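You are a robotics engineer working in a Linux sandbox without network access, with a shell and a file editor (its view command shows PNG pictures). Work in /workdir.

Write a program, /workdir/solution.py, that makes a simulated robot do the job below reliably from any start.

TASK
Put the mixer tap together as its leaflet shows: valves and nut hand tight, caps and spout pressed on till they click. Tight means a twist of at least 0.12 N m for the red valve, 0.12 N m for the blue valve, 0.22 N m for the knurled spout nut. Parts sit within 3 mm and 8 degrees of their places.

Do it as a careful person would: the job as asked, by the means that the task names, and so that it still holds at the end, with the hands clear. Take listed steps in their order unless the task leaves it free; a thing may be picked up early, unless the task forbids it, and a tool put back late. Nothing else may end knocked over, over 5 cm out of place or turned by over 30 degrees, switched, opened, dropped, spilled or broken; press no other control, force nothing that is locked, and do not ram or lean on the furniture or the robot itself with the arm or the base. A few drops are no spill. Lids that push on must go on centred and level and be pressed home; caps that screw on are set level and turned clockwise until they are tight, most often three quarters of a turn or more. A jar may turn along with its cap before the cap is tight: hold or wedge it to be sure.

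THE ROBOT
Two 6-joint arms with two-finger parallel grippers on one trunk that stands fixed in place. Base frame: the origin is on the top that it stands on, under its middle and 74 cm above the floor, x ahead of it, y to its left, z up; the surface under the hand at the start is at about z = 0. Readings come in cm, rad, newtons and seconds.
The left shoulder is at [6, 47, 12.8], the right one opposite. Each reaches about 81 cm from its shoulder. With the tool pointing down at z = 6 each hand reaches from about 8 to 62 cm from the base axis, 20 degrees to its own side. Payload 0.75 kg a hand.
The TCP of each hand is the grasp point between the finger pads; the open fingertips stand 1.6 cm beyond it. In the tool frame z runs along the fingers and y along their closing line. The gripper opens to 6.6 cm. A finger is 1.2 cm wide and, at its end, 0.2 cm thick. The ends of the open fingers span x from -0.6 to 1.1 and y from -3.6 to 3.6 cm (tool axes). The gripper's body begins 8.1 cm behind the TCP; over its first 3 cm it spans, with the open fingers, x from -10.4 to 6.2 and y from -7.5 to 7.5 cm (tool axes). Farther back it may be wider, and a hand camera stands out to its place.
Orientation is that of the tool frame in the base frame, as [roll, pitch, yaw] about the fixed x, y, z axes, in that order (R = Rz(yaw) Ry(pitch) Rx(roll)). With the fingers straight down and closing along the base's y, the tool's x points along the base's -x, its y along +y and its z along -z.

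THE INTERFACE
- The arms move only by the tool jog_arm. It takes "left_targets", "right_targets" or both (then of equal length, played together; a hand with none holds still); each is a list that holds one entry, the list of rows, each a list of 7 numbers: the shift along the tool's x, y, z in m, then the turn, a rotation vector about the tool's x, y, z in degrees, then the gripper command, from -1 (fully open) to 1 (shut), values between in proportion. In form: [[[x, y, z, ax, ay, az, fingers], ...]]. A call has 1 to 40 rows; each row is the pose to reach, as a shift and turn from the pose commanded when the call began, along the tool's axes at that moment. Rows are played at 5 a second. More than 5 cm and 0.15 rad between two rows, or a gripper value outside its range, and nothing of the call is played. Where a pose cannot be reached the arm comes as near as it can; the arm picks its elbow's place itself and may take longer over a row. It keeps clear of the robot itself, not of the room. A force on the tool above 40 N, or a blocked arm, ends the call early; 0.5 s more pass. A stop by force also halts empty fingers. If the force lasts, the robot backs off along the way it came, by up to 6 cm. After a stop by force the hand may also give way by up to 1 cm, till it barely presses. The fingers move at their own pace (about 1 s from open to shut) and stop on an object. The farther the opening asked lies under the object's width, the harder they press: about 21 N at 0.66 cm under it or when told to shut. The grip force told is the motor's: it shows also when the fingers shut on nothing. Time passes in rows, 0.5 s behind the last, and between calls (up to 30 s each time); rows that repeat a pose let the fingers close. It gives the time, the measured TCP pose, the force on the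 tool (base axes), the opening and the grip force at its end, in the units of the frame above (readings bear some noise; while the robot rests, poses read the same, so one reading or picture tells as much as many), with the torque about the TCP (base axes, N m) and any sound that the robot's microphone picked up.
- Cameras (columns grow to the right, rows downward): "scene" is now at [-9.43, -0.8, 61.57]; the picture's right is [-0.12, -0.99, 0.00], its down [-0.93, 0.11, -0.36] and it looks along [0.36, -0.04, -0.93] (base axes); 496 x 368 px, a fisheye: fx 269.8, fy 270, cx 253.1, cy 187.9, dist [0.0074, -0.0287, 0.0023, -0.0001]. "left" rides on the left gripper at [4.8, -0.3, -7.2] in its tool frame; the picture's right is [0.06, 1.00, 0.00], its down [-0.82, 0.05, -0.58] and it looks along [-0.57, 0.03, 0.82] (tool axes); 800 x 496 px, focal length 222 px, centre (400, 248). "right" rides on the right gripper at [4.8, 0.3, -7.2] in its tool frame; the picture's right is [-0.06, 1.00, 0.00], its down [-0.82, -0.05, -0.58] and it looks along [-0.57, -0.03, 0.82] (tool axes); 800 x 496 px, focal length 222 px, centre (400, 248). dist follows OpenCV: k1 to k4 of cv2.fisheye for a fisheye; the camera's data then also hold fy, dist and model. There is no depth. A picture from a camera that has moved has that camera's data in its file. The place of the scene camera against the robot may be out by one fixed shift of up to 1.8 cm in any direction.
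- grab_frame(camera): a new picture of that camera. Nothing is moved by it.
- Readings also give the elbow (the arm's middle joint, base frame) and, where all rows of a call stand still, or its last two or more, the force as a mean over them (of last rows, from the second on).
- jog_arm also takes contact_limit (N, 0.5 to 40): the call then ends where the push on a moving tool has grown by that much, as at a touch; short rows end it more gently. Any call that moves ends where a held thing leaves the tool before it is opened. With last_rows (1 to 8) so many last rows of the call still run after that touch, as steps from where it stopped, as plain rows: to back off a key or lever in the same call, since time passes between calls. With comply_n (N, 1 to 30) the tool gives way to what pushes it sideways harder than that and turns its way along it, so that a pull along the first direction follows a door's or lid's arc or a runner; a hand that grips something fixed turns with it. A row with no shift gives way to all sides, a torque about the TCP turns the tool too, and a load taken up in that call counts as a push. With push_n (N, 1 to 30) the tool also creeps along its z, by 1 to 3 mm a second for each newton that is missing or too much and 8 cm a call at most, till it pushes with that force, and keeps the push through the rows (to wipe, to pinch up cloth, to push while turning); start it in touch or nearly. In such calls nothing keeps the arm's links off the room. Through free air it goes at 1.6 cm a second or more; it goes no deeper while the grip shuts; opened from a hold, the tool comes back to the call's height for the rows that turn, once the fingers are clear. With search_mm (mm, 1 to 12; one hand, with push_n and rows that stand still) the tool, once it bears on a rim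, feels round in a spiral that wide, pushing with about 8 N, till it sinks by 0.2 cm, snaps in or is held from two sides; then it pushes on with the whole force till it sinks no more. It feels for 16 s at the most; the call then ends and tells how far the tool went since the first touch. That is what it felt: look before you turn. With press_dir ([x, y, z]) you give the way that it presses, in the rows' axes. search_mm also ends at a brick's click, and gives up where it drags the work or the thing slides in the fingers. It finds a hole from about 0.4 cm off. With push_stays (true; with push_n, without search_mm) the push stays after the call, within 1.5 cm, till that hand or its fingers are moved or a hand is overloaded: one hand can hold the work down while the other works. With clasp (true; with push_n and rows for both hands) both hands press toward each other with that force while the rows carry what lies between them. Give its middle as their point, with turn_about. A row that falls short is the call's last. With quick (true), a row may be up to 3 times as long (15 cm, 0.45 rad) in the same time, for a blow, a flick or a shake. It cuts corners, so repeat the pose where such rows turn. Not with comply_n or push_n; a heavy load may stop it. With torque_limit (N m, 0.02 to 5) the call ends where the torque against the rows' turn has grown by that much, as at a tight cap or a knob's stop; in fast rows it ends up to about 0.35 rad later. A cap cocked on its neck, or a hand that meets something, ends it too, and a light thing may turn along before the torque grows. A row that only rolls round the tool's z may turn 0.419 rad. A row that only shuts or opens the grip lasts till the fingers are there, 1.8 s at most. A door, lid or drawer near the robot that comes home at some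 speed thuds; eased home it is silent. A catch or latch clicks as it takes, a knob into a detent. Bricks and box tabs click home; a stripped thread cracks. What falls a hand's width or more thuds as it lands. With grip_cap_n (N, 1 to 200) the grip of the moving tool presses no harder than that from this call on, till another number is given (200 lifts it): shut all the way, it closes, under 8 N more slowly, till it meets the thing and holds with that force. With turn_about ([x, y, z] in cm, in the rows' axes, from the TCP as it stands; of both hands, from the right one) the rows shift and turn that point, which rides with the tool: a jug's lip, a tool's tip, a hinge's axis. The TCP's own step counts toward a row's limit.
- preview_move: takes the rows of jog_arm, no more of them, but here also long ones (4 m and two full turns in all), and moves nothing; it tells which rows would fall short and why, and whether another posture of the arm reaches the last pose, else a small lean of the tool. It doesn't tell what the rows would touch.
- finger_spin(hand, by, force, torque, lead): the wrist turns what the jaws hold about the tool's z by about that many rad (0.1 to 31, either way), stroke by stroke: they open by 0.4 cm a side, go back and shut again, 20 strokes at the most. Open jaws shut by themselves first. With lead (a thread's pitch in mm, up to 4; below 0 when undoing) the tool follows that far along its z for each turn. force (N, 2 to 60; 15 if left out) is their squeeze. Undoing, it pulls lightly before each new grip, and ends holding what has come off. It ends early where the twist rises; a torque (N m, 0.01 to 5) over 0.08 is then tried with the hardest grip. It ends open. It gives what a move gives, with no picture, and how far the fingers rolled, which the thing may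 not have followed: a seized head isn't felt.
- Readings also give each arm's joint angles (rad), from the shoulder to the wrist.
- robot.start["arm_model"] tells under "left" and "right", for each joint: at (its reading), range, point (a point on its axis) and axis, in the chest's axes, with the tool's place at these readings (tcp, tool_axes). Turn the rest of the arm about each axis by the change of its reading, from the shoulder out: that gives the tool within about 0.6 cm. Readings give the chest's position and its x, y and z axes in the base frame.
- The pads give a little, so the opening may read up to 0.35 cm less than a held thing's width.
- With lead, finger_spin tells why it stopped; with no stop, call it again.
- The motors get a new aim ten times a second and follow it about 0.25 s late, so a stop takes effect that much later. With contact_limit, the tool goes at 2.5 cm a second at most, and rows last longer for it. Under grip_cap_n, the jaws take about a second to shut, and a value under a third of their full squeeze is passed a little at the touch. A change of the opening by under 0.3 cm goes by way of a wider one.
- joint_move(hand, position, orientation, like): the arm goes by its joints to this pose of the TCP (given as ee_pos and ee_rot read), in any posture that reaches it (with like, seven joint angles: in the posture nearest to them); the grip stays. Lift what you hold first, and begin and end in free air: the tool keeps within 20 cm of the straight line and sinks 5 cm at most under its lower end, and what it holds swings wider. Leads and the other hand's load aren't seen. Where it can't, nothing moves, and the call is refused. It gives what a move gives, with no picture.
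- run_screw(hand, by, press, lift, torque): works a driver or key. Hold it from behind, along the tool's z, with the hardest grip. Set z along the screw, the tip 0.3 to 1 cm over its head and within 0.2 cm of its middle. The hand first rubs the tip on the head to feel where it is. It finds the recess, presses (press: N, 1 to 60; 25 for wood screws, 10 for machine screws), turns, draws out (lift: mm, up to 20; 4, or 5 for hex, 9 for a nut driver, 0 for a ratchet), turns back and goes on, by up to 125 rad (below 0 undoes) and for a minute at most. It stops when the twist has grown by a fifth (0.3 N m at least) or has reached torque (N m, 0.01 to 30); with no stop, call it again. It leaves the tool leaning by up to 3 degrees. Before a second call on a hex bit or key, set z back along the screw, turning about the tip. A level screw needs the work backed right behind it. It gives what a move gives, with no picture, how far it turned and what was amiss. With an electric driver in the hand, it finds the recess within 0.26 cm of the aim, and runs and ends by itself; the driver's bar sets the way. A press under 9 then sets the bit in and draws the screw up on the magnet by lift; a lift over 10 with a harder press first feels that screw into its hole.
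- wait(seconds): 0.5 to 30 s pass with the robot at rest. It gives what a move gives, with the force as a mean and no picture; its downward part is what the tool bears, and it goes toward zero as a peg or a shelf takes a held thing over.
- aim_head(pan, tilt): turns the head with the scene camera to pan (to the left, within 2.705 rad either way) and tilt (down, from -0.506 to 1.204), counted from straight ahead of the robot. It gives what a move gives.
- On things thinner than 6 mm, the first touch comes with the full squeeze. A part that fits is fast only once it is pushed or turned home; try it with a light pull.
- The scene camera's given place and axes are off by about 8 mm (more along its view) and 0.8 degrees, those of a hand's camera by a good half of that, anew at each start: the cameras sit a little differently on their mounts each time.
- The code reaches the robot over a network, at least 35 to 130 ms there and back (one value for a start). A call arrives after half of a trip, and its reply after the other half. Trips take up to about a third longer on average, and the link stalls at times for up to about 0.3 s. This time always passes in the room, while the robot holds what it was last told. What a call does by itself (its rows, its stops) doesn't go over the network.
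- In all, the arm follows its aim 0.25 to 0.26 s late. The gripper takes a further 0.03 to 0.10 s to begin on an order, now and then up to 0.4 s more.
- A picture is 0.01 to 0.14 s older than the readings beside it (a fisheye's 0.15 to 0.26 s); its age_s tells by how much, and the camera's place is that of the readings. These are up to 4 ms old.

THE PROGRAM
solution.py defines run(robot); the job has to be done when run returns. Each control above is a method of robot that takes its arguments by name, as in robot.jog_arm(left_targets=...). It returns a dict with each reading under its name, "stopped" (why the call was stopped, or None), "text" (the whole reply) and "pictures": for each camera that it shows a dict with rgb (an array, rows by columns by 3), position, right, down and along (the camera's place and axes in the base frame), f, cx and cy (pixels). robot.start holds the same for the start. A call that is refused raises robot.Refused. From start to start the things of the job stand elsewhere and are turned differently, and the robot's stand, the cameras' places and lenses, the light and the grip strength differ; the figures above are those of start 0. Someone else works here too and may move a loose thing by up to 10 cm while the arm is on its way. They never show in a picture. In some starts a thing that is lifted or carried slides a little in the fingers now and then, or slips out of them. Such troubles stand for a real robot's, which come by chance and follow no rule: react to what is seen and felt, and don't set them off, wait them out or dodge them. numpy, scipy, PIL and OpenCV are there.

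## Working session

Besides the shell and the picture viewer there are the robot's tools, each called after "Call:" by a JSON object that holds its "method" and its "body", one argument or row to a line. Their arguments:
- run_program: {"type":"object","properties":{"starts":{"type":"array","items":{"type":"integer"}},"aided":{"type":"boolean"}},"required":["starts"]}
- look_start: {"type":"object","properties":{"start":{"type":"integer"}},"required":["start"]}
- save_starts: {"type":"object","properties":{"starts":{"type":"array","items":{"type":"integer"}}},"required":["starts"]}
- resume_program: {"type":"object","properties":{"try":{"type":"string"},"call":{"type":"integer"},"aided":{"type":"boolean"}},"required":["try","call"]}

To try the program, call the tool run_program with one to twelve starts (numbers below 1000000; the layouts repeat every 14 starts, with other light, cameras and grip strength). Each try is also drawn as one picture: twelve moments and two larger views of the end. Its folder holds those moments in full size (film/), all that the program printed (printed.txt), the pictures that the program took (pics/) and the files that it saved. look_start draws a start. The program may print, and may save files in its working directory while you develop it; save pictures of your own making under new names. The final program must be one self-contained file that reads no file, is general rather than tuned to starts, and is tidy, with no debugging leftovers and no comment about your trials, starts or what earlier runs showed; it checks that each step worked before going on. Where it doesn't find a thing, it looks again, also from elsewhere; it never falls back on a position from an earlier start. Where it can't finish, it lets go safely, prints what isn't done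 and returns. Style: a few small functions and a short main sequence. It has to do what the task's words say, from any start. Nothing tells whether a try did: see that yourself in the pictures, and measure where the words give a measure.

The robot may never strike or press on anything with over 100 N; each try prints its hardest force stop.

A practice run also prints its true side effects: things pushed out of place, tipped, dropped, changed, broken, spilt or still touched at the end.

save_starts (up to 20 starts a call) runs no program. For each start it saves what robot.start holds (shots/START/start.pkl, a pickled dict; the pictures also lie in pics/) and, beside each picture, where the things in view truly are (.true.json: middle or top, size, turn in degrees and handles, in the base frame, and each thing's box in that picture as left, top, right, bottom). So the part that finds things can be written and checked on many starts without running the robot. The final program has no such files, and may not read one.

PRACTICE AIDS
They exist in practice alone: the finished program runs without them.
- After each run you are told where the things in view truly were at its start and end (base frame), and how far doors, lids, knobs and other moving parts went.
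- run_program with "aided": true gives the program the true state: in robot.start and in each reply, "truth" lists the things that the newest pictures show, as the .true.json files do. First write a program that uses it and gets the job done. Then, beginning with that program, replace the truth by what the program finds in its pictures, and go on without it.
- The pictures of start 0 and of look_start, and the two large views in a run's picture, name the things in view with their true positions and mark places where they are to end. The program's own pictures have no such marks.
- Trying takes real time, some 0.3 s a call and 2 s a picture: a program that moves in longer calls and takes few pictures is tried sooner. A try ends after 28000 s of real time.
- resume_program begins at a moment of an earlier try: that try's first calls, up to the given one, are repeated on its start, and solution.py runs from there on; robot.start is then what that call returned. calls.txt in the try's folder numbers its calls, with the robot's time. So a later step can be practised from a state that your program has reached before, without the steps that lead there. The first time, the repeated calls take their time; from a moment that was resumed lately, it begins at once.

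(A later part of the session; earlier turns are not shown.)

```bash
cd /workdir; cat src/40_arm.py src/50_calibration.py
```

```text
# ---------------------------------------------------------------- arms

UPPER_ARM, ELBOW_BEND, FOREARM, HAND = 30.586, 0.196, 30.0, 19.975
JOINT_LIMITS = np.array([(-3.0, 3.0), (-1.7, 1.2), (0.42, 3.0), (-3.0, 3.0), (0.25, 2.15), (-2.95, 2.95)])
JOINT_AT_REST = np.array([0.3, 0.6, 0.6, 1.5, 1.5, 2.0]) / 1000
WIDEST = 6.6


def sag(joints):
    """How far gravity pulls each joint past its command."""
    return np.array([0, 8 + 21 * np.sin(joints[1] + ELBOW_BEND), 7, 0, 0, 0]) / 1000


def friction(joints):
    """How far each joint trails its command while it moves."""
    return np.array([3, 12 + 8 * abs(np.sin(joints[1] + ELBOW_BEND)), 9, 3, 4.5, 4.5]) / 1000


class Arm:
    """One arm with its camera. Its poses are calibrated and given in the jig's frame."""

    def __init__(self, robot, name):
        self.robot, self.name = robot, name
        self.side = 1 if name == "left" else -1
        self.shoulder = np.array([6, 47 * self.side, 12.8])
        self.base, self.offsets = np.eye(4), np.zeros(6)
        self.read(robot.start)
        self.mount = inv(self.forward(self.joints)) @ Picture(robot.start["pictures"][name]).pose
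        self.command, self.trend = self.joints - sag(self.joints) / 3, np.zeros(6)
        self.opening, self.parked = WIDEST, True
        self.jig_views = []

    def elbow(self, joints):
        turned = about("z", -self.side * joints[..., 0]) @ about("y", joints[..., 1] + ELBOW_BEND)
        return frame(self.shoulder) @ turned @ up(UPPER_ARM)

    def forward(self, joints):
        q = np.moveaxis(joints, -1, 0)
        wrist = self.elbow(joints) @ about("y", q[2] - ELBOW_BEND) @ up(FOREARM)
        return wrist @ about("z", -self.side * q[3]) @ about("y", q[4]) @ about("z", -self.side * q[5]) @ up(HAND)

    def inverse(self, pose):
        x, y, z = np.moveaxis(pose[..., :3, 3] - HAND * pose[..., :3, 2] - self.shoulder, -1, 0)
        swing, rise, span = np.arctan2(y, x), np.arctan2(np.hypot(x, y), z), np.sqrt(x * x + y * y + z * z)
        excess = UPPER_ARM ** 2 - FOREARM ** 2
        upper = rise - np.arccos(np.minimum((span ** 2 + excess) / (2 * UPPER_ARM * span), 1))
        lower = rise + np.arccos(np.minimum((span ** 2 - excess) / (2 * FOREARM * span), 1))
        hand = about("y", -lower) @ about("z", -swing) @ pose
        return np.stack([-self.side * swing, upper - ELBOW_BEND, lower - upper + ELBOW_BEND,
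                         -self.side * np.arctan2(hand[..., 1, 2], hand[..., 0, 2]), np.arccos(hand[..., 2, 2].clip(-1, 1)),
                         -self.side * np.arctan2(hand[..., 2, 1], -hand[..., 2, 0])], -1)

    def pose_at(self, joints):
        return self.base @ self.forward(joints + self.offsets)

    def joints_for(self, pose):
        return self.inverse(inv(self.base) @ pose) - self.offsets

    def reaches(self, pose):
        joints = self.joints_for(pose)
        return ((joints > JOINT_LIMITS[:, 0]) & (joints < JOINT_LIMITS[:, 1])).all(-1)

    @property
    def pose(self):
        return self.pose_at(self.joints)

    def read(self, reply):
        turn = Rotation.from_euler("xyz", reply[f"{self.name}_ee_rot"]).as_rotvec()
        self.joints = self.inverse(frame(reply[f"{self.name}_ee_pos"], turn))
        self.width = reply[f"{self.name}_width"]
        self.force = np.array(reply[f"{self.name}_contact_force"])
        return reply

    def route(self, start, goal, step):
        """Joint angles from one set to another, the tool going round the shoulder at an even climb."""
        ends = self.forward(np.array([start, goal]))
        places = ends[:, :3, 3] - self.shoulder
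        polar = np.column_stack([np.hypot(*places.T[:2]), np.arctan2(*places.T[1::-1]), places[:, 2]])
        swing = abs(polar[1, 1] - polar[0, 1]) * polar[:, 0].max()
        turned = max(abs(goal - start)[3:].max(), norm(untwist(inv(ends[0]) @ ends[1])[3:]))
        count = int(max(np.hypot(swing, norm((polar[1] - polar[0])[::2])) / step, turned / 0.11)) + 1
        shares = np.arange(1, count + 1)[:, None] / count
        radius, angle, height = (polar[0] + shares * (polar[1] - polar[0])).T
        blend = start + shares * (goal - start)
        poses = self.forward(blend)
        poses[:, :3, 3] = np.column_stack([radius * np.cos(angle), radius * np.sin(angle), height]) + self.shoulder
        joints = self.inverse(poses)
        fine = ((joints > JOINT_LIMITS[:, 0] - 0.1) & (joints < JOINT_LIMITS[:, 1] + 0.04)).all()
        return joints if fine else blend

    def move(self, *poses, step=3.5, opening=None, **options):
        """Goes through the poses, each command led by what the joints' sag and friction will take."""
        self.opening = self.opening if opening is None else min(opening, WIDEST)
        path = [self.joints]
        for pose in poses:
            path.extend(self.route(path[-1], self.joints_for(pose), step))
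        for first in range(1, len(path), 24):
            reply = self.follow(path[first:first + 24], options)
            if reply["stopped"]:
                break
        return reply

    def settle(self, pose, **options):
        """A slow move that waits till the joints have caught up."""
        path = self.route(self.joints, self.joints_for(pose), 0.8)
        return self.follow([*path, path[-1]], options)

    def steer(self, pose, point):
        """The change of the shoulder's lift and of the wrist that puts the tool's point where the pose has it."""
        def misses(change):
            reached = self.pose_at(self.joints + np.insert(change, (0, 1), 0))
            return np.r_[(apply(reached, [point]) - apply(pose, [point]))[0], 10 * untwist(reached @ inv(pose))[5]]
        return np.insert(least_squares(misses, np.zeros(4), method="lm").x, (0, 1), 0)

    def land(self, pose, point, beyond, **options):
        """Lowers the tool's point onto its place in the pose and a little beyond.

        The joints stick, so the wrist alone trims the aim and the shoulder alone makes the last stretch.
        """
        goal = self.joints_for(pose)
        down = np.eye(6)[1] / norm((inv(self.base) @ pose)[:2, 3] - self.shoulder[:2])
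        self.settle(self.pose_at(goal - 1.8 * down))
        self.settle(self.pose_at(goal - 0.7 * down))
        for _ in range(3):
            change = self.steer(pose, point) * (0, 0, 0, 1, 1, 1)
            if (abs(change) <= JOINT_AT_REST).all():
                break
            self.follow([self.joints + change] * 2, {})
        change = self.steer(pose, point) * np.eye(6)[1] + beyond * down
        return self.follow(np.linspace(self.joints, self.joints + change, 8)[1:], options)

    def balls(self, joints, width, load=()):
        """Balls that fill the hand, its load and the forearm at these joint angles."""
        local, poses = np.vstack([hand_balls(width), *load]), self.pose_at(joints)
        elbow = (self.base @ self.elbow(joints + self.offsets))[..., None, :3, 3]
        forearm = elbow + np.linspace(0, 0.85, 6)[:, None] * (apply(poses, [(0, 0, -HAND)]) - elbow)
        return np.concatenate([apply(poses, local[:, :3]), forearm], -2), np.r_[local[:, 3], np.full(6, 3.5)]

    def follow(self, path, options):
        commands, first, last = [self.command], self.joints, self.joints
        for joints in path:
            moving = abs(joints - last) > JOINT_AT_REST
            self.trend = np.where(moving, np.sign(joints - last), self.trend)
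            command = np.where(moving, joints - sag(joints) + friction(joints) * self.trend, commands[-1])
            stride = untwist(inv(self.forward(commands[-1])) @ self.forward(command))
            rows = int(max(norm(stride[:3]) / 4.7, norm(stride[3:]) / 0.14)) + 1
            commands.extend(np.linspace(commands[-1], command, rows + 1)[1:])
            last = np.where(moving, joints, last)
        reply = self.jog(untwist(inv(self.forward(self.command)) @ self.forward(np.array(commands[1:]))), **options)
        rest, play = self.joints - sag(self.joints), friction(self.joints)
        moved = abs(last - first) > 0
        self.command = rest + np.where(moved, play * self.trend, np.clip(commands[-1] - rest, -play, play))
        return reply

    def jog(self, twists, **options):
        grip = 1 - 2 * self.opening / WIDEST
        rows = [[*row[:3] / 100, *np.degrees(row[3:]), grip] for row in np.array(twists, float)]
        return self.read(self.robot.jog_arm(**{f"{self.name}_targets": [np.array(rows).tolist()]}, **options))

    def grip(self, opening, **options):
        self.opening = min(opening, WIDEST)
        self.jog(np.zeros((1, 6)), **options)

    def look(self):
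        picture = Picture(self.robot.grab_frame(camera=self.name)["pictures"][self.name])
        picture.arm, picture.joints, picture.width = self, self.joints, self.width
        picture.pose = self.pose @ self.mount
        picture.hide(fingers(self.width, 8) + knuckles(self.width), self.pose, margin=3)
        return picture


# ---------------------------------------------------------------- calibration

JIG_PROBES = [("red", lattice([-4], np.linspace(7, 11, 6), [BOARD_TOP]), 3),
              ("blue", lattice([-4], np.linspace(-11, -7, 6), [BOARD_TOP]), 3),
              ("wood", lattice((-4.7, 4.4), np.linspace(-13.8, 13.8, 14), [BOARD_TOP]), 1),
              ("wood", lattice((-4, -1.3, 1.3, 4), (-13.8, 13.8), [BOARD_TOP]), 1),
              ("wood", lattice([-4], (-12, -6, 6, 12), [BOARD_TOP]), 1),
              ("table", lattice([5.6], np.linspace(-13.8, 13.8, 14), [BOARD_TOP]), 1),
              ("table", lattice([-5.7], np.linspace(-13.8, 13.8, 14), [0]), 1),
              ("table", lattice((-4, -1.3, 1.3, 4), (-15.6, 15.6), [1]), 1)]


def find_jig(picture):
    """The jig's pose in the base frame, from a picture of the scene camera."""
    masks, best = colour_masks(picture), (-np.inf, None)
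    masks = {colour: cv2.GaussianBlur(mask.astype("f4"), (0, 0), 1.5) for colour, mask in masks.items()}
    for yaw in np.radians(np.arange(-45, 46, 5)):
        poses = frame(lattice(np.arange(15, 60), np.arange(-35, 36), [0])) @ about("z", yaw)
        scores = sum(weight * sample(masks[colour], picture.project(apply(poses, points))).sum(1)
                     for colour, points, weight in JIG_PROBES)
        best = max(best, (scores.max(), poses[scores.argmax()]), key=lambda entry: entry[0])
    return Fit([picture], JIG, best[1], (1, 1, 0.7, 0.015, 0.015, 0.05), (4, 3, 2, 2))


def calibrate_mount(arm, picture):
    """Finds how the camera sits on the hand, from the open fingers in its picture."""
    picture.pose, picture.free[3:-3, 3:-3] = arm.mount, 1
    solids = fingers(picture.width)
    points, normals, _ = visible_edges(picture, solids, np.eye(4), 3)
    points, normals = points[points[:, 2] > -1.2], normals[points[:, 2] > -1.2]
    outward = 0.12 * normals @ arm.mount[:3, :2].T
    probes = [("dark", points - outward, 1), ("light", points + outward, 1)]
    guess = colour_search(picture, probes, np.eye(4), np.array([0.5, 0.5, 0.5, 0, 0, 0]), np.eye(4))
    picture.free[int(picture.project(apply(guess, [(-1.3, 0, -1.2)]))[0, 1]):] = 0
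    picture.hide(knuckles(picture.width), guess)
    fit = Fit([picture], solids, guess, (0.4, 0.4, 0.4, 0.008, 0.008, 0.008))
    if fit.quality > 0.45:
        arm.mount = inv(fit.pose) @ arm.mount
    return fit.quality


def sight_jig(picture, solids):
    """Fits the jig in a hand camera's picture; a good fit also refines the arm's calibration."""
    arm = picture.arm
    tool = arm.pose_at(picture.joints)
    picture.pose = tool @ arm.mount
    spread = np.array([1.5, 1.5, 1, 0.06, 0.06, 0.06]) / (1 if len(arm.jig_views) < 3 else 3)
    for attempt in range(4):
        guess = colour_search(picture, JIG_PROBES, np.eye(4), spread, tool, attempt) if attempt else np.eye(4)
        fit = Fit([picture], solids, guess, spread, (10, 6, 4, 3, 2, 2), gap=4, pivot=tool)
        if fit.quality > 0.42 and fit.count > 120:
            noise = inv(fit.information + 1e-3 * np.eye(6)) * 4 + np.diag([0.05] * 3 + [0.002] * 3) ** 2
            arm.jig_views.append((picture.joints, inv(fit.pose) @ tool, np.linalg.cholesky(inv(noise)).T))
            calibrate_arm(arm)
            return fit
    return None


def calibrate_arm(arm):
    """Solves for the joints' offsets and the base's pose that explain all views of the jig."""
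    joints, seen, weights = map(np.array, zip(*arm.jig_views))
    spread = np.array([0.015, 0.015, 0.015, 0.05, 0.05, 0.05, 1.5, 1.5, 1, 0.003, 0.003, 0.015])

    def misses(errors):
        told = arm.first_base @ twist(errors[6:]) @ arm.forward(joints + errors[:6])
        scaled = np.einsum("nij,nj->ni", weights, untwist(inv(told) @ seen))
        return np.r_[(scaled / (1 + (scaled ** 2).sum(1, keepdims=True) / 20) ** 0.25).ravel(), errors / spread]

    errors = least_squares(misses, np.zeros(12), x_scale=spread).x
    arm.offsets, arm.base = errors[:6], arm.first_base @ twist(errors[6:])
```

```bash
cd /workdir; cat src/60_planning.py src/70_handling.py; cat build.sh; cat dev/harness.py dev/exp.py dev/aid.py dev/off.py dev/data.py
```

```text
# ---------------------------------------------------------------- planning

def clearance(solids, centres, radii, far=4.0):
    """How far each ball is from the nearest solid, up to `far`."""
    flat, gaps = centres.reshape(-1, 3), np.broadcast_to(far + radii, centres.shape[:-1]).flatten()
    for solid in solids:
        near = np.flatnonzero((flat[:, 2] < solid.points[:, 2].max() + gaps) & (norm(flat - solid.middle, axis=1) < solid.radius + gaps))
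        gaps[near] = np.minimum(gaps[near], (flat[near] @ solid.planes[:, :3].T + solid.planes[:, 3]).max(1))
    return gaps.reshape(centres.shape[:-1]) - radii


def crowding(arm, poses, width, solids, load=()):
    """A cost for each pose, which grows as the hand nears the solids; infinite out of reach."""
    gaps = clearance(solids, *arm.balls(arm.joints_for(poses), width, load), far=2.0)
    costs = (0.1 * np.maximum(1.5 - gaps, 0) ** 2 + 10 * np.maximum(0.2 - gaps, 0)).sum(-1)
    return np.where(arm.reaches(poses), costs, np.inf)


def grip_pose(kind, pose, yaw, lean):
    return pointing(apply(pose, [(0, 0, kind.grip)])[..., 0, :], yaw, lean) @ frame(-PAD)


def lookout(pose, rise, aside=2.5):
    """A pose above and ahead of the given one, from which the fingers do not hide its place."""
    return frame(unit(pose[..., :3, 0] * (1, 1, 0)) * -aside + (0, 0, rise)) @ pose


def best_yaw(arm, kind, pose, yaws, lean, rise, solids):
    """The cost and the yaw of the best way to hold a part at this pose."""
    poses = grip_pose(kind, pose, np.asarray(yaws), lean)
    joints = arm.joints_for(poses)
    costs = 0.1 * joints[:, 5] ** 2 + 0.1 / np.maximum(joints[:, 2] - 0.4, 0.01) ** 2 + 10 * lean ** 2
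    costs += np.where(arm.reaches(up(rise + 1.5) @ poses), 0, np.inf)
    for tool in poses, lookout(poses, rise):
        costs[costs < np.inf] += crowding(arm, tool[costs < np.inf], kind.opening, solids) if costs.min() < np.inf else 0
    return costs.min(), yaws[costs.argmin()]


class Leg:
    """How one arm takes a part and sets it down: with one lean, at the heading and the yaw that suit each end."""

    def __init__(self, arm, part, goal, lean, solids, on_tap):
        kind, self.arm, self.lean = part.kind, arm, lean
        taking, yaw = best_yaw(arm, kind, part.pose, heading(part.pose) + kind.headings, lean, rise_over(kind), solids)
        yaws = heading(goal) + kind.headings if kind.keyed and on_tap else ALL_ROUND
        rise = kind.clear - goal[2, 3] + 1.0 if on_tap else 2
        setting, last_yaw = best_yaw(arm, kind, goal, yaws, lean, rise, solids) if taking < np.inf else (0, 0)
        self.cost, self.heading = taking + setting, yaw - heading(part.pose)
        self.goal = frame(goal[:3, 3]) @ about("z", last_yaw - self.heading)


def rise_over(kind):
    """How far above its grip the hand is clear of a part."""
    return min(kind.height - kind.grip, 6.2) + 1.5


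def best_leg(bench, part, goal, on_tap, arms=None):
    solids = bench.obstacles(part)
    leans = np.radians((0, 10, 18, 26, -10, -20))
    return min((Leg(arm, part, goal, lean, solids, on_tap) for arm in arms or bench.arms for lean in leans), key=lambda leg: leg.cost)


def free_spot(bench, part, shared):
    """An open place on the table; a shared one lies in reach of both arms."""
    spots = lattice(np.arange(-30, -8), np.arange(-25, 26), [0])
    room = clearance(bench.obstacles(part), spots + (0, 0, 0.3), 0.0, far=part.kind.radius + 5)
    spans = np.array([norm(spots[:, :2] - apply(arm.base, [arm.shoulder])[0, :2], axis=1) for arm in bench.arms])
    stretch = np.maximum((spans.max(0) if shared else spans.min(0)) - 53, 0)
    return frame(spots[np.argmax(room - 0.4 * stretch - 0.02 * norm(spots, axis=1))])


def raised(arm, pose, height):
    """The pose lifted to that height, and drawn towards the shoulder as far as the arm's reach demands."""
    inward = unit((apply(arm.base, [arm.shoulder])[0] - pose[:3, 3]) * (1, 1, 0))
    poses = frame(np.arange(0, 15, 0.5)[:, None] * inward + (0, 0, max(height - pose[2, 3], 0))) @ pose
    return poses[arm.reaches(poses).argmax()]


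def travel(bench, arm, goal, held=None, hold=None, **options):
    """Moves the hand to the goal, over everything that is in its way."""
    for other in bench.arms:
        if other is not arm and not other.parked:
            park(bench, other)
    solids = bench.obstacles(held)
    load = [np.column_stack([apply(hold, held.kind.balls[:, :3]), held.kind.balls[:, 3]])] if held else ()
    routes = []
    for height in max(arm.pose[2, 3], goal[2, 3]) + np.arange(0, 24, 2):
        corners = [raised(arm, arm.pose, height), raised(arm, goal, height)]
        path = np.vstack([arm.joints_for(corners[0]), arm.route(*arm.joints_for(np.array(corners)), 2.0)])
        gap = clearance(solids, *arm.balls(path, max(arm.width, arm.opening), load)).min()
        routes.append((min(gap, 2.0) - 0.01 * height, corners))
        if gap > 2.0:
            break
    arm.parked = False
    return arm.move(*max(routes, key=lambda route: route[0])[1], goal, **options)


def park(bench, arm):
    arm.parked = True
    travel(bench, arm, arm.base @ pointing((25, 38 * arm.side, 28), -0.4 * arm.side), opening=WIDEST)
    arm.parked = True


# ---------------------------------------------------------------- handling

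def locate(pictures, kind, guess, within, others=()):
    """The part's fit near the guess, standing upright."""
    steps = np.linspace(-within, within, 2 * int(within / 0.12) + 1)
    shifts, starts = lattice(steps, steps, [0]), []
    for turn in [0] if kind.round else [-0.3, -0.15, 0, 0.15, 0.3] if kind.radius < 4 else [-0.04, 0, 0.04]:
        turned = guess @ about("z", turn)
        scores = sum(np.prod(scan(picture, kind.solids, turned, shifts), 0) for picture in pictures)
        starts.append((scores.max(), frame(shifts[scores.argmax()]) @ turned))
    start = max(starts, key=lambda entry: entry[0])[1]
    others = [solid.moved(inv(start)) for solid in others]
    return Fit(pictures, kind.solids, start, (0.3, 0.3, 0.15, 0.004, 0.004, 0 if kind.round else 0.1), (4, 3, 2, 2), others=others)


def pick(bench, leg, part):
    """Takes the part and returns its pose in the tool's frame."""
    arm, kind, pictures = leg.arm, part.kind, []

    def tool():
        return grip_pose(kind, part.pose, heading(part.pose) + leg.heading, leg.lean)

    travel(bench, arm, lookout(tool(), rise_over(kind) + 1), opening=WIDEST)
    for within in (1.0, 0.3):
        pictures.append(arm.look())
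        fit = locate(pictures, kind, part.pose, within)
        note("located", fit.quality, (fit.pose - part.pose)[:3, 3])
        part.put(fit.pose)
        arm.settle(up(rise_over(kind)) @ tool())
    arm.grip(kind.opening)
    for height in 0.7, 0:
        reply = arm.settle(up(height) @ tool())
    note("down", bool(reply["stopped"]), (arm.pose - tool())[:3, 3])
    arm.grip(0)
    hold = inv(arm.pose) @ part.pose
    hold[1, 3] = 0
    width = arm.width
    arm.move(up(max(kind.height, 3) if kind is not SPOUT else 3.5) @ arm.pose, step=1.5)
    note("held", width, arm.width)
    return hold


def measure_hold(picture, kind, hold):
    tool = picture.arm.pose
    pivot = tool @ frame(PAD)
    spread = (0.2, 0.06, 0.15, 0.01, 0.03, 0.01)
    fit = Fit([picture], kind.solids, tool @ hold, spread, (6, 4, 3, 2, 2), pivot=pivot)
    note("hold", fit.quality, fit.count, untwist(inv(pivot) @ fit.pose @ inv(tool @ hold) @ pivot) * (1, 1, 1, 57, 57, 57))
    return inv(tool) @ fit.pose


def aim(bench, leg, part, hold):
    """Looks at the held part and at the tap, and returns the hold and the part's goal as the hand sees them."""
    arm, kind = leg.arm, part.kind
    entry = up(kind.entry - kind.release) @ leg.goal
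    travel(bench, arm, lookout(entry @ inv(hold), kind.clear - kind.entry + 1.8), part, hold)
    picture = arm.look()
    hold = measure_hold(picture, kind, hold)
    picture.hide(kind.solids, arm.pose @ hold)
    pivot = frame(entry[:3, 3])
    fit = Fit([picture], bench.tap(), np.eye(4), (0.3, 0.3, 0.2, 0.005, 0.005, 0.005), (8, 5, 3, 2, 2), pivot=pivot)
    note("tap", fit.quality, fit.count, untwist(inv(pivot) @ fit.pose @ pivot) * (1, 1, 1, 57, 57, 57))
    return hold, fit.pose @ leg.goal


def set_down(bench, leg, part, hold):
    arm = leg.arm
    tool = leg.goal @ inv(hold)
    travel(bench, arm, up(2) @ tool, part, hold)
    arm.settle(up(0.6) @ tool)
    reply = arm.settle(up(-0.2) @ tool)
    part.put(arm.pose @ hold)
    note("set", bool(reply["stopped"]), part.pose[:3, 3])
    part.put(frame((*part.pose[:2, 3], 0)) @ about("z", heading(part.pose)))
    let_go(arm, part.kind)


def let_go(arm, kind):
    arm.grip(arm.width + 1.2)
    arm.move(raised(arm, arm.pose, arm.pose[2, 3] + rise_over(kind) + 1), step=1.5)

#!/bin/bash
cd /workdir && cat src/*.py > dev/core.py && python -c "import sys; sys.path.insert(0,'dev'); import core" && wc -l dev/core.py
"""dev only: logging proxy round the robot"""
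import pickle, time, traceback, os, re, copy
import numpy as np, cv2
import core as C
cv2.setNumThreads(1)
np.set_printoptions(precision=2,suppress=True,linewidth=200)
JIG_AT={0:(33.2,-4),6:(33.2,-4),2:(33.2,-9),7:(33.2,-9),9:(33.2,-9),10:(38.2,-14)}
START=int((re.findall(r'start(\d+)',os.getcwd()) or [0])[0]); JIGAT=np.r_[JIG_AT.get(START%14,(38.2,-4)),0]
CALLS=[]; PICS=[]; TRUTH={}; S=dict(n=0,t=0,tag='')
class Proxy:
    def __init__(s,robot): s._r=robot; s.start=robot.start; s.Refused=robot.Refused; s.note('start',{},robot.start)
    def note(s,name,kw,r):
        S['t']=r.get('time',S['t']); S['last']=r
        for t in r.get('truth',[]): TRUTH[t['name'],tuple(t['centre'])]=t
        for c,p in r.get('pictures',{}).items(): p['file']=os.getcwd()+f"/pics/{S['n']:03d}_{c}.png"; p['truth']=r.get('truth')
        CALLS.append(dict(n=S['n'],name=name,kw=kw,tag=S['tag'],r={k:v for k,v in r.items() if k!='pictures'}))
    def __getattr__(s,name):
        def call(**kw):
            try: r=getattr(s._r,name)(**kw)
            except s.Refused as e: print('REFUSED',name,e); raise
            S['n']+=1; s.note(name,kw,r); return r
        return call
_init=C.Picture.__init__
def init(s,data):
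    _init(s,data); s.file=data.get('file'); s.tag=S['tag']; s.truth=data.get('truth'); s.data={k:v for k,v in data.items() if k!='rgb'}
C.Picture.__init__=init
_look=C.Arm.look
def look(s,*a,**k):
    p=_look(s,*a,**k); PICS.append(dict(data=p.data,tag=p.tag,hand=s.name,joints=p.joints,width=p.width,pose=p.pose,tool=s.pose,n=S['n'])); return p
C.Arm.look=look
def strip(a): return {k:v for k,v in vars(a).items() if k!='robot'}
def dump(**extra): pickle.dump(dict(calls=CALLS,pics=PICS,truth=TRUTH,**extra),open('log.pkl','wb'))
NOTES=[]
def note(*a):
    f=lambda x:'%.2f'%x if isinstance(x,(float,np.floating)) else '['+' '.join('%.2f'%v for v in x)+']' if isinstance(x,np.ndarray) else str(x)
    NOTES.append(f"{S['n']} {S['t']:.0f}s {S['tag']}: "+' '.join(map(f,a))); open('notes.txt','a').write(NOTES[-1]+'\n')
C.note=note
from harness import *
from core import *
rad=np.radians
def setup(robot):
    arms=[Arm(robot,h) for h in ('left','right')]
    for a in arms: a.move(pointing((25,38*a.side,28),-a.side*.4))
    robot.aim_head(pan=0,tilt=1.0)
    f=find_jig(Picture(robot.grab_frame(camera='scene')['pictures']['scene']))
    for a in arms:
        B=a.base=a.first_base=inv(frame([*f.pose[:2,3],0],[0,0,heading(f.pose)])); S['tag']='cal'
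        print('mount',calibrate_mount(a,a.look())); out=[]
        for x,y,z,yaw,lean in ((-4,18,24,-60,0),(-4,8,22,-20,0),(-7,4,15,0,5),(-3,9,14,-80,-5),(0,12,14,-130,0),(-8,12,14,-35,20),(-4,6,16,40,-5),(-3,3,12,-30,-8)):
            P=pointing((x,y*a.side,z),rad(yaw*a.side),rad(lean))
            if not a.reaches(P): P=frame((-3,3*a.side,0))@P
            if not a.reaches(P): out.append('x'); continue
            a.move(P); T=a.pose; g=sight_jig(a.look(),JIG); out.append('-' if g is None else '%.2f/%.2f'%(g.quality,norm(untwist(inv(T)@g.pose@T)[:3])))
        print(*out); a.move(up(12)@a.pose if a.reaches(up(12)@a.pose) else pointing((-10,10*a.side,24),-a.side*.8),rest(a))
    return arms
def rest(a): return a.base@pointing((25,38*a.side,28),-a.side*.4)
def natural(a,p): d=p-apply(a.base,[a.shoulder])[0]; return np.arctan2(d[1],d[0])
def truth(name): return [(np.array(t['centre'])-JIGAT,t) for (n,c),t in TRUTH.items() if name in n]
"""dev only: a bench filled from the saved truth"""
from exp import *
KINDS={'cover plate':PLATE,'valve seat':SEAT,'flow limiter':LIMITER,'seal ring':RING,'red valve':RED_VALVE,'blue valve':BLUE_VALVE,'knurled spout nut':NUT,'valve shroud':SHROUD,'cross handle':HANDLE,'red index cap':RED_CAP,'blue index cap':BLUE_CAP,'swan neck spout':SPOUT}
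def true_pose(t,jig):
    k=KINDS[t['name']]; c=np.array(t['centre'])-jig; yaw=rad(t['yaw'])
    if k is PLATE: yaw+=np.pi/2
    T=frame([*c[:2],t['foot_top_z'][0]],[0,0,yaw])
    if k is SPOUT: T=T@about('z',-np.pi/2)@frame((-4.65,0,0))
    return T
def true_parts(k):
    jig=np.r_[JIG_AT.get(k%14,(38.2,-4)),0]; T=pickle.load(open(f'/workdir/tmp/truth{k%14}.pkl','rb'))
    P=[Part(KINDS[n],true_pose(t,jig)) for (n,c),t in T.items() if n in KINDS]
    if not any(p.kind is SPOUT for p in P): P.append(Part(SPOUT,frame((4.95,-22.5,.6))))
    return P,jig
def fixtures(jig):
    B=frame(-jig)
    S=[*Part(RACK,frame((8.9,25,0))).solids,*Part(STAND,frame((4.95,-22.5,0))).solids]
    S+=[cylinder('black',6.5,0,8).moved(B),cylinder('black',3,0,60).moved(B),*[cylinder('black',10,0,3,y=y).moved(frame((6,0,0))@B) for y in (47,-47)]]
    S+=[Solid('white',lattice([15,34],[-16,24],[0]).tolist()+lattice([30],[-16,24],[26]).tolist()),box('green',(28,41),(30,39),(0,8.5)).moved(B),box('green',(18,50),(42,60),(0,13)).moved(B)]
    return S
class Bench:
    def __init__(s,arms,k):
        s.arms=arms; s.parts,jig=true_parts(k); s.fixtures=fixtures(jig)
    def obstacles(s,without=None): return [*C.JIG,*s.fixtures,*[x for p in s.parts if p is not without for x in p.solids]]
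from data import *
import core as C, time
JIG={0:(33.2,-4),6:(33.2,-4),2:(33.2,-9),7:(33.2,-9),9:(33.2,-9),10:(38.2,-14)}
def jig_of(k): return np.r_[JIG.get(k%14,(38.2,-4)),0]
class Fake:
    def __init__(s,L): s.L=L; s.start=s.un(L[0]['r'])
    def un(s,r): return {**r,'pictures':{c:unpack(p) for c,p in r['pictures'].items()}}
    def grab_frame(s,camera): return s.un(s.e['r'])
DEG=np.array([1,1,1,57.3,57.3,57.3])
def draw(p,solids,T,k=1,im=None,col=(0,255,0),**kw):
    im=cv2.resize(p.image,None,fx=k,fy=k,interpolation=cv2.INTER_CUBIC) if im is None else im
    X=C.visible_edges(p,solids,T,2.0/k**.5,**kw)[0]
    if len(X):
      for u,v in (p.project(C.apply(T,X))+.5)*k-.5: cv2.circle(im,(int(round(u)),int(round(v))),0,col,1)
    return im
def logpics(run,tag=None,hand=None):
    L=load(run); out=[]; files=picfiles(run,L)
    for d in L['pics']:
        if (tag is None or tag in d['tag']) and (hand is None or hand==d['hand']):
            rgb=cv2.imread(files[d['n']])[:,:,::-1].copy(); p=C.Picture({**d['data'],'rgb':rgb}); p.rgb=rgb
            for k in d:
                setattr(p,k,d[k])
            p.truth=d['data']['truth']; p.hide(C.fingers(p.width,8)+C.knuckles(p.width),p.tool,3); out.append(p)
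    return out
def crop(p,X,r=50,k=4,im=None,flip=True):
    im=cv2.resize(p.rgb,None,fx=k,fy=k,interpolation=cv2.INTER_CUBIC) if im is None else im
    u,v=((p.project(np.array(X,float))+.5)*k).astype(int); z=cv2.getRectSubPix(im,(2*r*k,2*r*k),(float(u),float(v)))
    return np.ascontiguousarray(z[::-1,::-1] if flip else z)
def picfiles(run,L):
    fs=sorted((f for f in glob.glob(f'/workdir/runs/{run}/pics/*.png') if int(os.path.basename(f).split('_')[0])>0),key=lambda f:int(os.path.basename(f).split('_')[0]))
    ns=[c['n'] for c in L['calls'] if c['name']=='grab_frame']
    return dict(zip(ns[::-1],fs[::-1]))
def calibrated(run,tag='survey'):
    L=load(run); P=logpics(run,tag); A={}
    for d in L['arms']:
        a=C.Arm.__new__(C.Arm); vars(a).update(d); A[a.name]=a
    for p in P: p.arm=A[p.hand]; p.pose=p.arm.pose_at(p.joints)@p.arm.mount
    return P,A,L
def ticks(im,x0,x1,y0,y1,k,step=2):
    for x in range(int(x0)+1,int(x1)+1):
        if x%step==0: cv2.line(im,(0,int((x1-x)*k)),(6,int((x1-x)*k)),(255,0,255),1); cv2.putText(im,str(x),(8,int((x1-x)*k)+3),0,.35,(255,0,255))
    for y in range(int(y0)+1,int(y1)+1):
        if y%step==0: cv2.line(im,(int((y1-y)*k),0),(int((y1-y)*k),6),(255,0,255),1); cv2.putText(im,str(y),(int((y1-y)*k)-9,16),0,.35,(255,0,255))
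    return im
def ortho(P,z,x0,x1,y0,y1,k=20,step=2):
    X,Y=np.meshgrid(np.arange(x1,x0,-1/k),np.arange(y1,y0,-1/k),indexing='ij'); G=np.stack([X,Y,X*0+z],-1); S=0; W=1e-9
    for p in P:
        u=p.project(G); d=G-p.pose[:3,3]; w=C.sample(p.free,u)*(d[...,2]**2/(d**2).sum(-1)**2*400)**3; S=S+C.sample(p.rgb,u)*w[...,None]; W=W+w
    return ticks((S/W[...,None]).astype('u1'),x0,x1,y0,y1,k,step)
import sys; sys.path.insert(0,'/workdir/dev')
from probe import *
from sheet import grid
import glob
np.set_printoptions(precision=2,suppress=True,linewidth=200)
def load(run): return pickle.load(open(f'/workdir/runs/{run}/log.pkl','rb'))
def pics(run,tag=None,hand=None):
    out=[]
    for e in load(run):
        if e['name']=='pic' and (tag is None or e['tag']==tag) and (hand is None or e['hand']==hand):
            p=unpack(e['r']['pictures'][e['hand']]); p['e']=e; p['hand']=e['hand']; out.append(p)
    return out
def save(name,rgb): cv2.imwrite(f'/workdir/tmp/{name}.png',rgb[:,:,::-1])
def zoom(im,x0,y0,x1,y1,k,ticks=20):
    z=cv2.resize(np.ascontiguousarray(im[y0:y1,x0:x1]),None,fx=k,fy=k,interpolation=cv2.INTER_CUBIC)
    if ticks:
        for x in range(-(-x0//ticks)*ticks,x1,ticks):
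            X=int((x-x0+.5)*k); cv2.line(z,(X,0),(X,6),(255,0,255),1); cv2.putText(z,str(x),(X-12,18),0,0.35,(255,0,255),1)
        for y in range(-(-y0//ticks)*ticks,y1,ticks):
            Y=int((y-y0+.5)*k); cv2.line(z,(0,Y),(6,Y),(255,0,255),1); cv2.putText(z,str(y),(8,Y+4),0,0.35,(255,0,255),1)
    return z
import os
if os.path.basename(sys.argv[0]) not in ('robot_link.py',):
    for _f in ('a','b','c'):
        if os.path.exists(f'/workdir/tmp/{_f}.png'): os.remove(f'/workdir/tmp/{_f}.png')
```

```bash
cd /workdir; cat solution.py; ls runs | tr '\n' ' '; du -sh runs shots pics start0; ls runs/010_start0 runs/014_start0; ls -la runs/010_start0 runs/014_start0 | head -40; ls runs/010_start0/pics | wc -l; free -m; df -h /workdir | tail -1
```

```text
import sys; sys.path.insert(0,'/workdir/dev')
from aid import *
STEPS=[(PLATE,0,4),(SEAT,-9,4),(LIMITER,0,0),(RING,0,4),(RING,-9,0),(BLUE_VALVE,-9,4),(NUT,0,8),(SHROUD,-9,4),(HANDLE,-9,4),(BLUE_CAP,-9,0),(SPOUT,0,0)]
Bench.tap=lambda s:[*C.JIG,*[x for p in s.parts if p.fitted and p.kind not in (SEAT,LIMITER) for x in p.solids]]
D=[]; SC=[]; rng=np.random.default_rng(START)
def tru(arm,kind,near):
    p=arm.look(); T=[t for t in p.truth if KINDS.get(t['name']) is kind]
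    if not T: return np.full(5,np.nan)
    t=min(T,key=lambda t:norm(np.array(t['centre'])-JIGAT-near)); return np.r_[(np.array(t['centre'])-JIGAT-near)[:2],t['foot_top_z'][0],t['tilt'],t['yaw']]
def extra(r): return {k:v for k,v in r.items() if not k.startswith(('left_','right_','chest','head')) and k not in('time','text','pictures','truth') and v is not None}
def land(b,leg,part,hold,method,off):
    arm,kind=leg.arm,part.kind; hold,goal=aim(b,leg,part,hold); z0=goal[2,3]-kind.release; near=leg.goal[:3,3]; t0=S['t']
    at=lambda:(arm.pose@hold)[:3,3]-(*goal[:2,3],z0); rec=[]
    def log(s,r=None): rec.append((s,at(),tru(arm,kind,near),extra(r) if r else None,arm.force))
    entry=frame(off)@up(kind.entry-kind.release)@goal@inv(hold); j=arm.joints_for(entry)
    dn=np.eye(6)[1]/norm((inv(arm.base)@entry)[:2,3]-arm.shoulder[:2]); down=lambda:(arm.pose[:3,:3].T@(0,0,-1)).tolist()
    if kind.clear>kind.entry: arm.settle(up(kind.clear-kind.entry+1.2)@entry)
    arm.settle(arm.pose_at(j-1.5*dn)); arm.settle(arm.pose_at(j-.6*dn)); log('hover')
    if method=='hop':
        for i in range(4):
            ch=arm.steer(entry,hold[:3,3])*(1,1,1,.6,.6,.6)
            if i: arm.follow([arm.joints+ch-.5*dn]*2,{}); ch=arm.steer(entry,hold[:3,3])*np.eye(6)[1]
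            arm.follow([*np.linspace(arm.joints,arm.joints+ch+.4*dn,4)[1:],arm.joints+ch+.4*dn],{}); log('hop')
            if at()[2]<kind.entry-.25: break
        if kind.entry-kind.release>.5: arm.settle(up(kind.release-.1-at()[2])@arm.pose); log('deep')
    elif method=='wiggle':
        for i in range(3):
            a=np.arange(1,13)*np.pi/3; amp=(.1+.1*i)*np.minimum(1,np.minimum(a/2,(a[-1]-a)/2)); R=arm.pose[:3,:3]
            rows=np.column_stack([np.column_stack([amp*np.cos(a),amp*np.sin(a),0*a])@R,0*a,0*a,(kind is PLATE)*amp/12*np.sin(1.6*a)])
            r=arm.jog(rows,push_n=2,press_dir=down()); log('wig',r)
            if at()[2]<kind.release+.25: break
    else:
        r=arm.jog(np.zeros((2,6)),push_n=int(method[-1]),search_mm=3,press_dir=down()); log('search',r)
    D.append(dict(kind=kind.name,method=method,off=off,rec=rec,time=S['t']-t0)); note(method,off,at(),rec[-1][2])
    return hold,rec[-1][2],down
def screw(b,part):
    kind=part.kind; S['tag']=kind.name+' spin'; pose=up(kind.release-kind.seat)@part.pose; solids=b.obstacles(part); best=[]
    for a in b.arms:
        for yaw in heading(pose)+kind.headings:
            T=grip_pose(kind,pose,yaw,0); best.append((abs(a.joints_for(T)[5]-a.side*2.1)+(0 if a.reaches(up(6)@T) else 9)+norm(T[:3,3]-apply(a.base,[a.shoulder])[0])/20,yaw,a))
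    _,yaw,arm=min(best,key=lambda e:e[0]); T=grip_pose(kind,pose,yaw,0)
    travel(b,arm,lookout(T,rise_over(kind)),opening=WIDEST); fit=locate([arm.look()],kind,pose,.5); note('loc',fit.quality,fit.pose[:3,3])
    T=grip_pose(kind,frame((*fit.pose[:2,3],pose[2,3])),yaw,0)@frame((PAD[0],0,0)); arm.move(up(rise_over(kind))@T,opening=kind.opening); arm.settle(up(.8)@T); arm.settle(T)
    push=dict(push_n=3) if START%2 else {}; total=0; top=(.6 if kind is NUT else .4)
    for stroke in range(7):
        arm.grip(0); j0=arm.joints[5]; cmd=0; tight=False
        while cmd<4.1 and not tight:
            st=.35 if not SC or SC[-1][0]!=kind.name or abs(SC[-1][5])<.08 else .08
            r=arm.jog([(0,0,0,0,0,st/2),(0,0,0,0,0,st),(0,0,0,0,0,st)],**push); cmd+=st; tq=r[arm.name+'_wrist_torque'][2]
            SC.append((kind.name,stroke,total+cmd,cmd-abs(arm.joints[5]-j0),arm.width,tq,(arm.pose-T)[:3,3],extra(r),tru(arm,kind,pose[:3,3]) if abs(tq)>.08 or cmd>4.1 else None)); tight=abs(tq)>top or 'heard' in extra(r)
        total+=cmd; note('stroke',total,SC[-1][3:]); arm.grip(kind.opening)
        if tight: break
        arm.jog(np.outer(np.linspace(0,-cmd,13)[1:],np.eye(6)[5])); arm.settle(T)
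    arm.command=arm.joints-sag(arm.joints); let_go(arm,kind); note('after',tru(arm,kind,pose[:3,3]))
def run(robot):
    robot=Proxy(robot); arms=[]
    try:
        arms=setup(robot); b=Bench(arms,START); b.fixtures=[s for s in b.fixtures if MATERIALS[s.material]!='white']+[Solid('white',lattice([18,34],[-16,24],[0]).tolist()+lattice([32],[-16,24],[26]).tolist())]
        for kind,y,n in STEPS:
            P=[p for p in b.parts if p.kind is kind and not p.fitted]; S['tag']=f'{kind.name} {y}'
            goal=frame((0,y,kind.release),(0,0,np.pi*(kind is SPOUT)))
            leg,p=min(((best_leg(b,p,goal,True),p) for p in P),key=lambda e:e[0].cost)
            if leg.cost>200:
                spot=free_spot(b,p,True); leg,p=min(((best_leg(b,p,spot,False),p) for p in P),key=lambda e:e[0].cost); note('RELAY',leg.arm.name,leg.lean,leg.cost)
                set_down(b,leg,p,pick(b,leg,p)); leg=best_leg(b,p,goal,True)
            note('LEG',leg.arm.name,leg.lean,leg.cost); hold=pick(b,leg,p); M=['hop','wiggle','search3','search8']
            for i in range(n+3):
                a=rng.uniform(0,7); off=np.array([np.cos(a),np.sin(a),0])*.15*(i<n and rng.random()<.5); arm=leg.arm
                hold,t,down=land(b,leg,p,hold,M[(i+START)%4] if i<n or n==0 else M[1+(i+START)%3],off)
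                if i>=n and (t[2]<kind.release+.3 or kind in (BLUE_CAP,SPOUT)): break
                arm.move(up(kind.clear+1.5-t[2])@arm.pose,step=1); t=tru(arm,kind,goal[:3,3]); D[-1]['lifted']=t
                if t[3]>5 and t[3]<35:
                    leg=best_leg(b,p,goal,True,[arm]); hold=measure_hold(arm.look(),kind,hold); leg.goal=free_spot(b,p,False)@about('z',heading(leg.goal)); note('REGRASP',t)
                    set_down(b,leg,p,hold); leg=best_leg(b,p,goal,True); hold=pick(b,leg,p)
            if kind in (BLUE_CAP,SPOUT):
                for f in (5,8,12,16,22):
                    if 'heard' in extra(S['last']) or any(x[3] and 'heard' in x[3] for x in D[-1]['rec']): break
                    r=arm.jog(np.zeros((8,6)),push_n=f,press_dir=down()); note('push',f,extra(r),arm.force,tru(arm,kind,goal[:3,3]))
                    if 'heard' in extra(r): break
            let_go(arm,kind); t=tru(arm,kind,goal[:3,3]); note('after',t); p.put(frame((0,y,kind.seat))@about('z',rad(t[4]) if kind is BLUE_VALVE else heading(leg.goal))); p.fitted=True
            if kind in (BLUE_VALVE,NUT): screw(b,p)
            dump(D=D,SC=SC)
        for a in arms: park(b,a)
    except Exception as e: print(traceback.format_exc()[-500:])
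    finally: dump(arms=[strip(a) for a in arms],D=D,SC=SC)
003_start0 004_start0 005_start0 005_start1 005_start2 006_start0 006_start10 006_start2 006_start3 006_start4 006_start7 007_start0 008_start11 008_start13 008_start3 008_start8 009_start11 009_start13 009_start3 009_start8 010_start0 010_start1 010_start10 010_start12 010_start13 010_start2 010_start4 010_start5 010_start6 010_start7 010_start8 010_start9 011_start12 011_start4 011_start9 012_start13 012_start4 013_start13 013_start2 013_start4 013_start7 014_start0 014_start2 014_start4 014_start5 014_start7 014_start9 284M	runs
57M	shots
4.0K	pics
1.3M	start0
runs/010_start0:
calls.txt
film.png
log.pkl
printed.txt
solution.py

runs/014_start0:
calls.txt
film.png
log.pkl
notes.txt
printed.txt
solution.py
runs/010_start0:
total 2024
drwxr-xr-x  2 agent agent    4096 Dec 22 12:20 .
drwxr-xr-x 49 agent agent    4096 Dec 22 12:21 ..
-rw-r--r--  1 agent agent    2610 Jan  1  1970 calls.txt
-rw-r--r--  1 agent agent 1449521 Jan  1  1970 film.png
-rw-r--r--  1 agent agent  601573 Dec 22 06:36 log.pkl
-rw-r--r--  1 agent agent     149 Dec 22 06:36 printed.txt
-rw-r--r--  1 agent agent    2283 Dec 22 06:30 solution.py

runs/014_start0:
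total 5796
drwxr-xr-x  2 agent agent    4096 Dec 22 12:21 .
drwxr-xr-x 49 agent agent    4096 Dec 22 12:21 ..
-rw-r--r--  1 agent agent   22102 Jan  1  1970 calls.txt
-rw-r--r--  1 agent agent 1417715 Jan  1  1970 film.png
-rw-r--r--  1 agent agent 4443230 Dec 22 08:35 log.pkl
-rw-r--r--  1 agent agent   21037 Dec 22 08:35 notes.txt
-rw-r--r--  1 agent agent     210 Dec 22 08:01 printed.txt
-rw-r--r--  1 agent agent    6869 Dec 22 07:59 solution.py
0
               total        used        free      shared  buff/cache   available
Mem:            3984         274        3693          13         235        3710
Swap:              0           0           0
/dev/vda        252G  1.7G   80G   3% /ls: cannot access 'runs/010_start0/pics': No such file or directory
```

```bash
cd /workdir; cat runs/010_start0/solution.py; cat runs/010_start0/printed.txt; tail -3 runs/010_start0/calls.txt; ls shots | head -30; ls -R shots/0 | head -20; find runs -name '*.png' | grep -v film.png | wc -l; find runs -name '*.png' | grep -v film.png | head; cat dev/probe.py dev/sheet.py
```

```text
import sys; sys.path.insert(0,'/workdir/dev')
from exp import *
SURVEY=[(30,38,25,0,0),(42,32,24,0,12),(39,17,23,-20,15),(31,16,23,-90,0),(27,13,22,0,0),(18,15,22,-5,-5),(19,17,22,-90,0),(13,23,22,-150,0),(15,29,23,0,0),(27,30,24,80,0)]
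NEAR=[(-7,4,15,0,5),(-3,9,14,-80,-5),(0,12,14,-130,0),(-8,12,14,-35,20),(-4,6,16,40,-5),(-3,3,12,-30,-8)]
def run(robot):
    robot=Proxy(robot); arms=[Arm(robot,h) for h in ('left','right')]; errs=[]
    try:
        for a in arms: a.move(pointing((25,38*a.side,28),-a.side*.4))
        robot.aim_head(pan=0,tilt=1.0); sc=Picture(robot.grab_frame(camera='scene')['pictures']['scene']); f=find_jig(sc)
        for a in arms:
            B=a.base=a.first_base=inv(frame([*f.pose[:2,3],0],[0,0,heading(f.pose)])); S['tag']='mount'
            out=['%.2f'%calibrate_mount(a,a.look())]; S['tag']='survey'
            for i,(x,y,z,yaw,lean) in enumerate(SURVEY+NEAR):
                P=pointing((x,y*a.side,z),rad(yaw*a.side),rad(lean))
                if i<len(SURVEY): P=a.base@P
                if i==len(SURVEY): a.move(pointing((-10,10*a.side,24),-a.side*.8))
                if not a.reaches(P): P=frame((-3,3*a.side,0))@P
                if not a.reaches(P): out.append('x'); continue
                r=a.move(P); T=a.pose; g=sight_jig(a.look(),JIG); out.append(('-' if g is None else '%.0f'%(100*g.quality))+'!'*(bool(r['stopped']) or any('reach' in k for k in r)))
            print(*out); S['tag']='funnel'
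            for x,y,z,yaw in ((0,9,10,-60),(-2,6,12,-20),(-1,10,11,-100),(-14,15,10,-50),(-16,26,10,-20)):
                P=pointing((x,y*a.side,z),rad(yaw*a.side))
                if not a.reaches(up(2.5)@P@frame((-2.5,0,0))): continue
                a.move(up(6)@P@frame((2,0,0)) if a.reaches(up(6)@P@frame((2,0,0))) else up(3)@P); a.move(up(2.5)@P@frame((-2.5,0,0))); a.funnel(P); e=(a.pose-P)[:3,3]; rot=untwist(a.pose@inv(P))[3:]
                a.move(a.aimed(up(-1)@P,(0,0,0)),step=.25,contact_limit=5); errs.append(np.r_[e,(a.pose-up(-1)@P)[:3,3],rot*5.73]*10)
            a.move(pointing((-10,14*a.side,24),-a.side*.8),park(a))
        print('rms',np.sqrt((np.array(errs)**2).mean(0)))
    except Exception as e: print(traceback.format_exc()[-400:])
    finally: dump(arms=[strip(a) for a in arms],errs=errs,scene=sc.data)
0.60 - - 48 48 52 - 50 45 - - 48 52 52 49 54 54
0.56 50 - 48 53 48 48 49 43 - - 48 50 51 42 52 53
rms [0.98 0.4  1.73 0.77 0.48 1.08 0.39 0.19 0.34]
132 210.1 s jog_arm
133 211.7 s jog_arm
134 215.1 s jog_arm
0
1
10
11
12
13
2
3
4
5
6
7
8
9
shots/0:
pics
start.pkl

shots/0/pics:
000_left.json
000_left.png
000_left.true.json
000_right.json
000_right.png
000_right.true.json
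000_scene.json
000_scene.png
000_scene.true.json
0
import pickle, time
from kin import *
import cv2
def pack(r):
    r=dict(r); r['pictures']={c:{**{k:v for k,v in p.items() if k!='rgb'},'png':cv2.imencode('.png',p['rgb'])[1]} for c,p in r.get('pictures',{}).items()}
    return r
def unpack(p): return {**p,'rgb':cv2.imdecode(p['png'],1)}
class P:
    def __init__(s,robot):
        s.robot=robot; s.r=robot.start; s.log=[]; s.g={'left':-1,'right':-1}
        s.cmd={h:pose(s.r,h) for h in SIDE}; s.rec('start',None,{},s.r)
    def rec(s,name,h,kw,r,tag=''):
        s.r=r; s.log.append(dict(name=name,hand=h,kw=kw,r=pack(r),cmd=dict(s.cmd),tag=tag,wall=time.time())); return r
    def jm(s,h,p,R,tag=''):
        q=ik(h,p,R); like=[q[0],q[1],0,*q[2:]]
        r=s.robot.joint_move(hand=h,position=[float(x) for x in p],orientation=[float(x) for x in Rot.from_matrix(R).as_euler('xyz')],like=[float(x) for x in like])
        s.cmd[h]=(np.array(p,float),R); return s.rec('jm',h,{},r,tag)
    def go(s,h,p,R=None,g=None,step=3,hold=0,tag='',**kw):
        p0,R0=s.cmd[h]
        if R is None: R=R0
        if g is not None: s.g[h]=g
        d=R0.T@(np.array(p)-p0)/100; rv=rotv(R0.T@R)
        n=int(max(np.linalg.norm(d)*100/step,np.linalg.norm(rv)/0.13))+1
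        rows=[[float(x) for x in list(d*(i+1)/n)+list(np.degrees(rv)*(i+1)/n)+[s.g[h]]] for i in range(n)]
        rows+=[rows[-1]]*hold
        r=s.robot.jog_arm(**{h+'_targets':[rows]},**kw); s.cmd[h]=(np.array(p,float),R)
        return s.rec('jog',h,kw,r,tag)
    def by(s,h,d,**kw): return s.go(h,s.cmd[h][0]+d,**kw)
    def call(s,name,h=None,tag='',**kw): return s.rec(name,h,kw,getattr(s.robot,name)(**kw),tag)
    def pic(s,c,tag=''):
        prev=s.r
        r=s.robot.grab_frame(camera=c); s.rec('pic',c,{},{**{k:v for k,v in prev.items() if k not in('pictures',)},**r},tag); return r['pictures'][c]
    def save(s): pickle.dump(s.log,open('log.pkl','wb'))
import cv2,numpy as np,sys,glob
def grid(ims,c):
    while len(ims)%c: ims=ims+[np.zeros_like(ims[0])]
    return np.vstack([np.hstack(ims[i:i+c]) for i in range(0,len(ims),c)])
```

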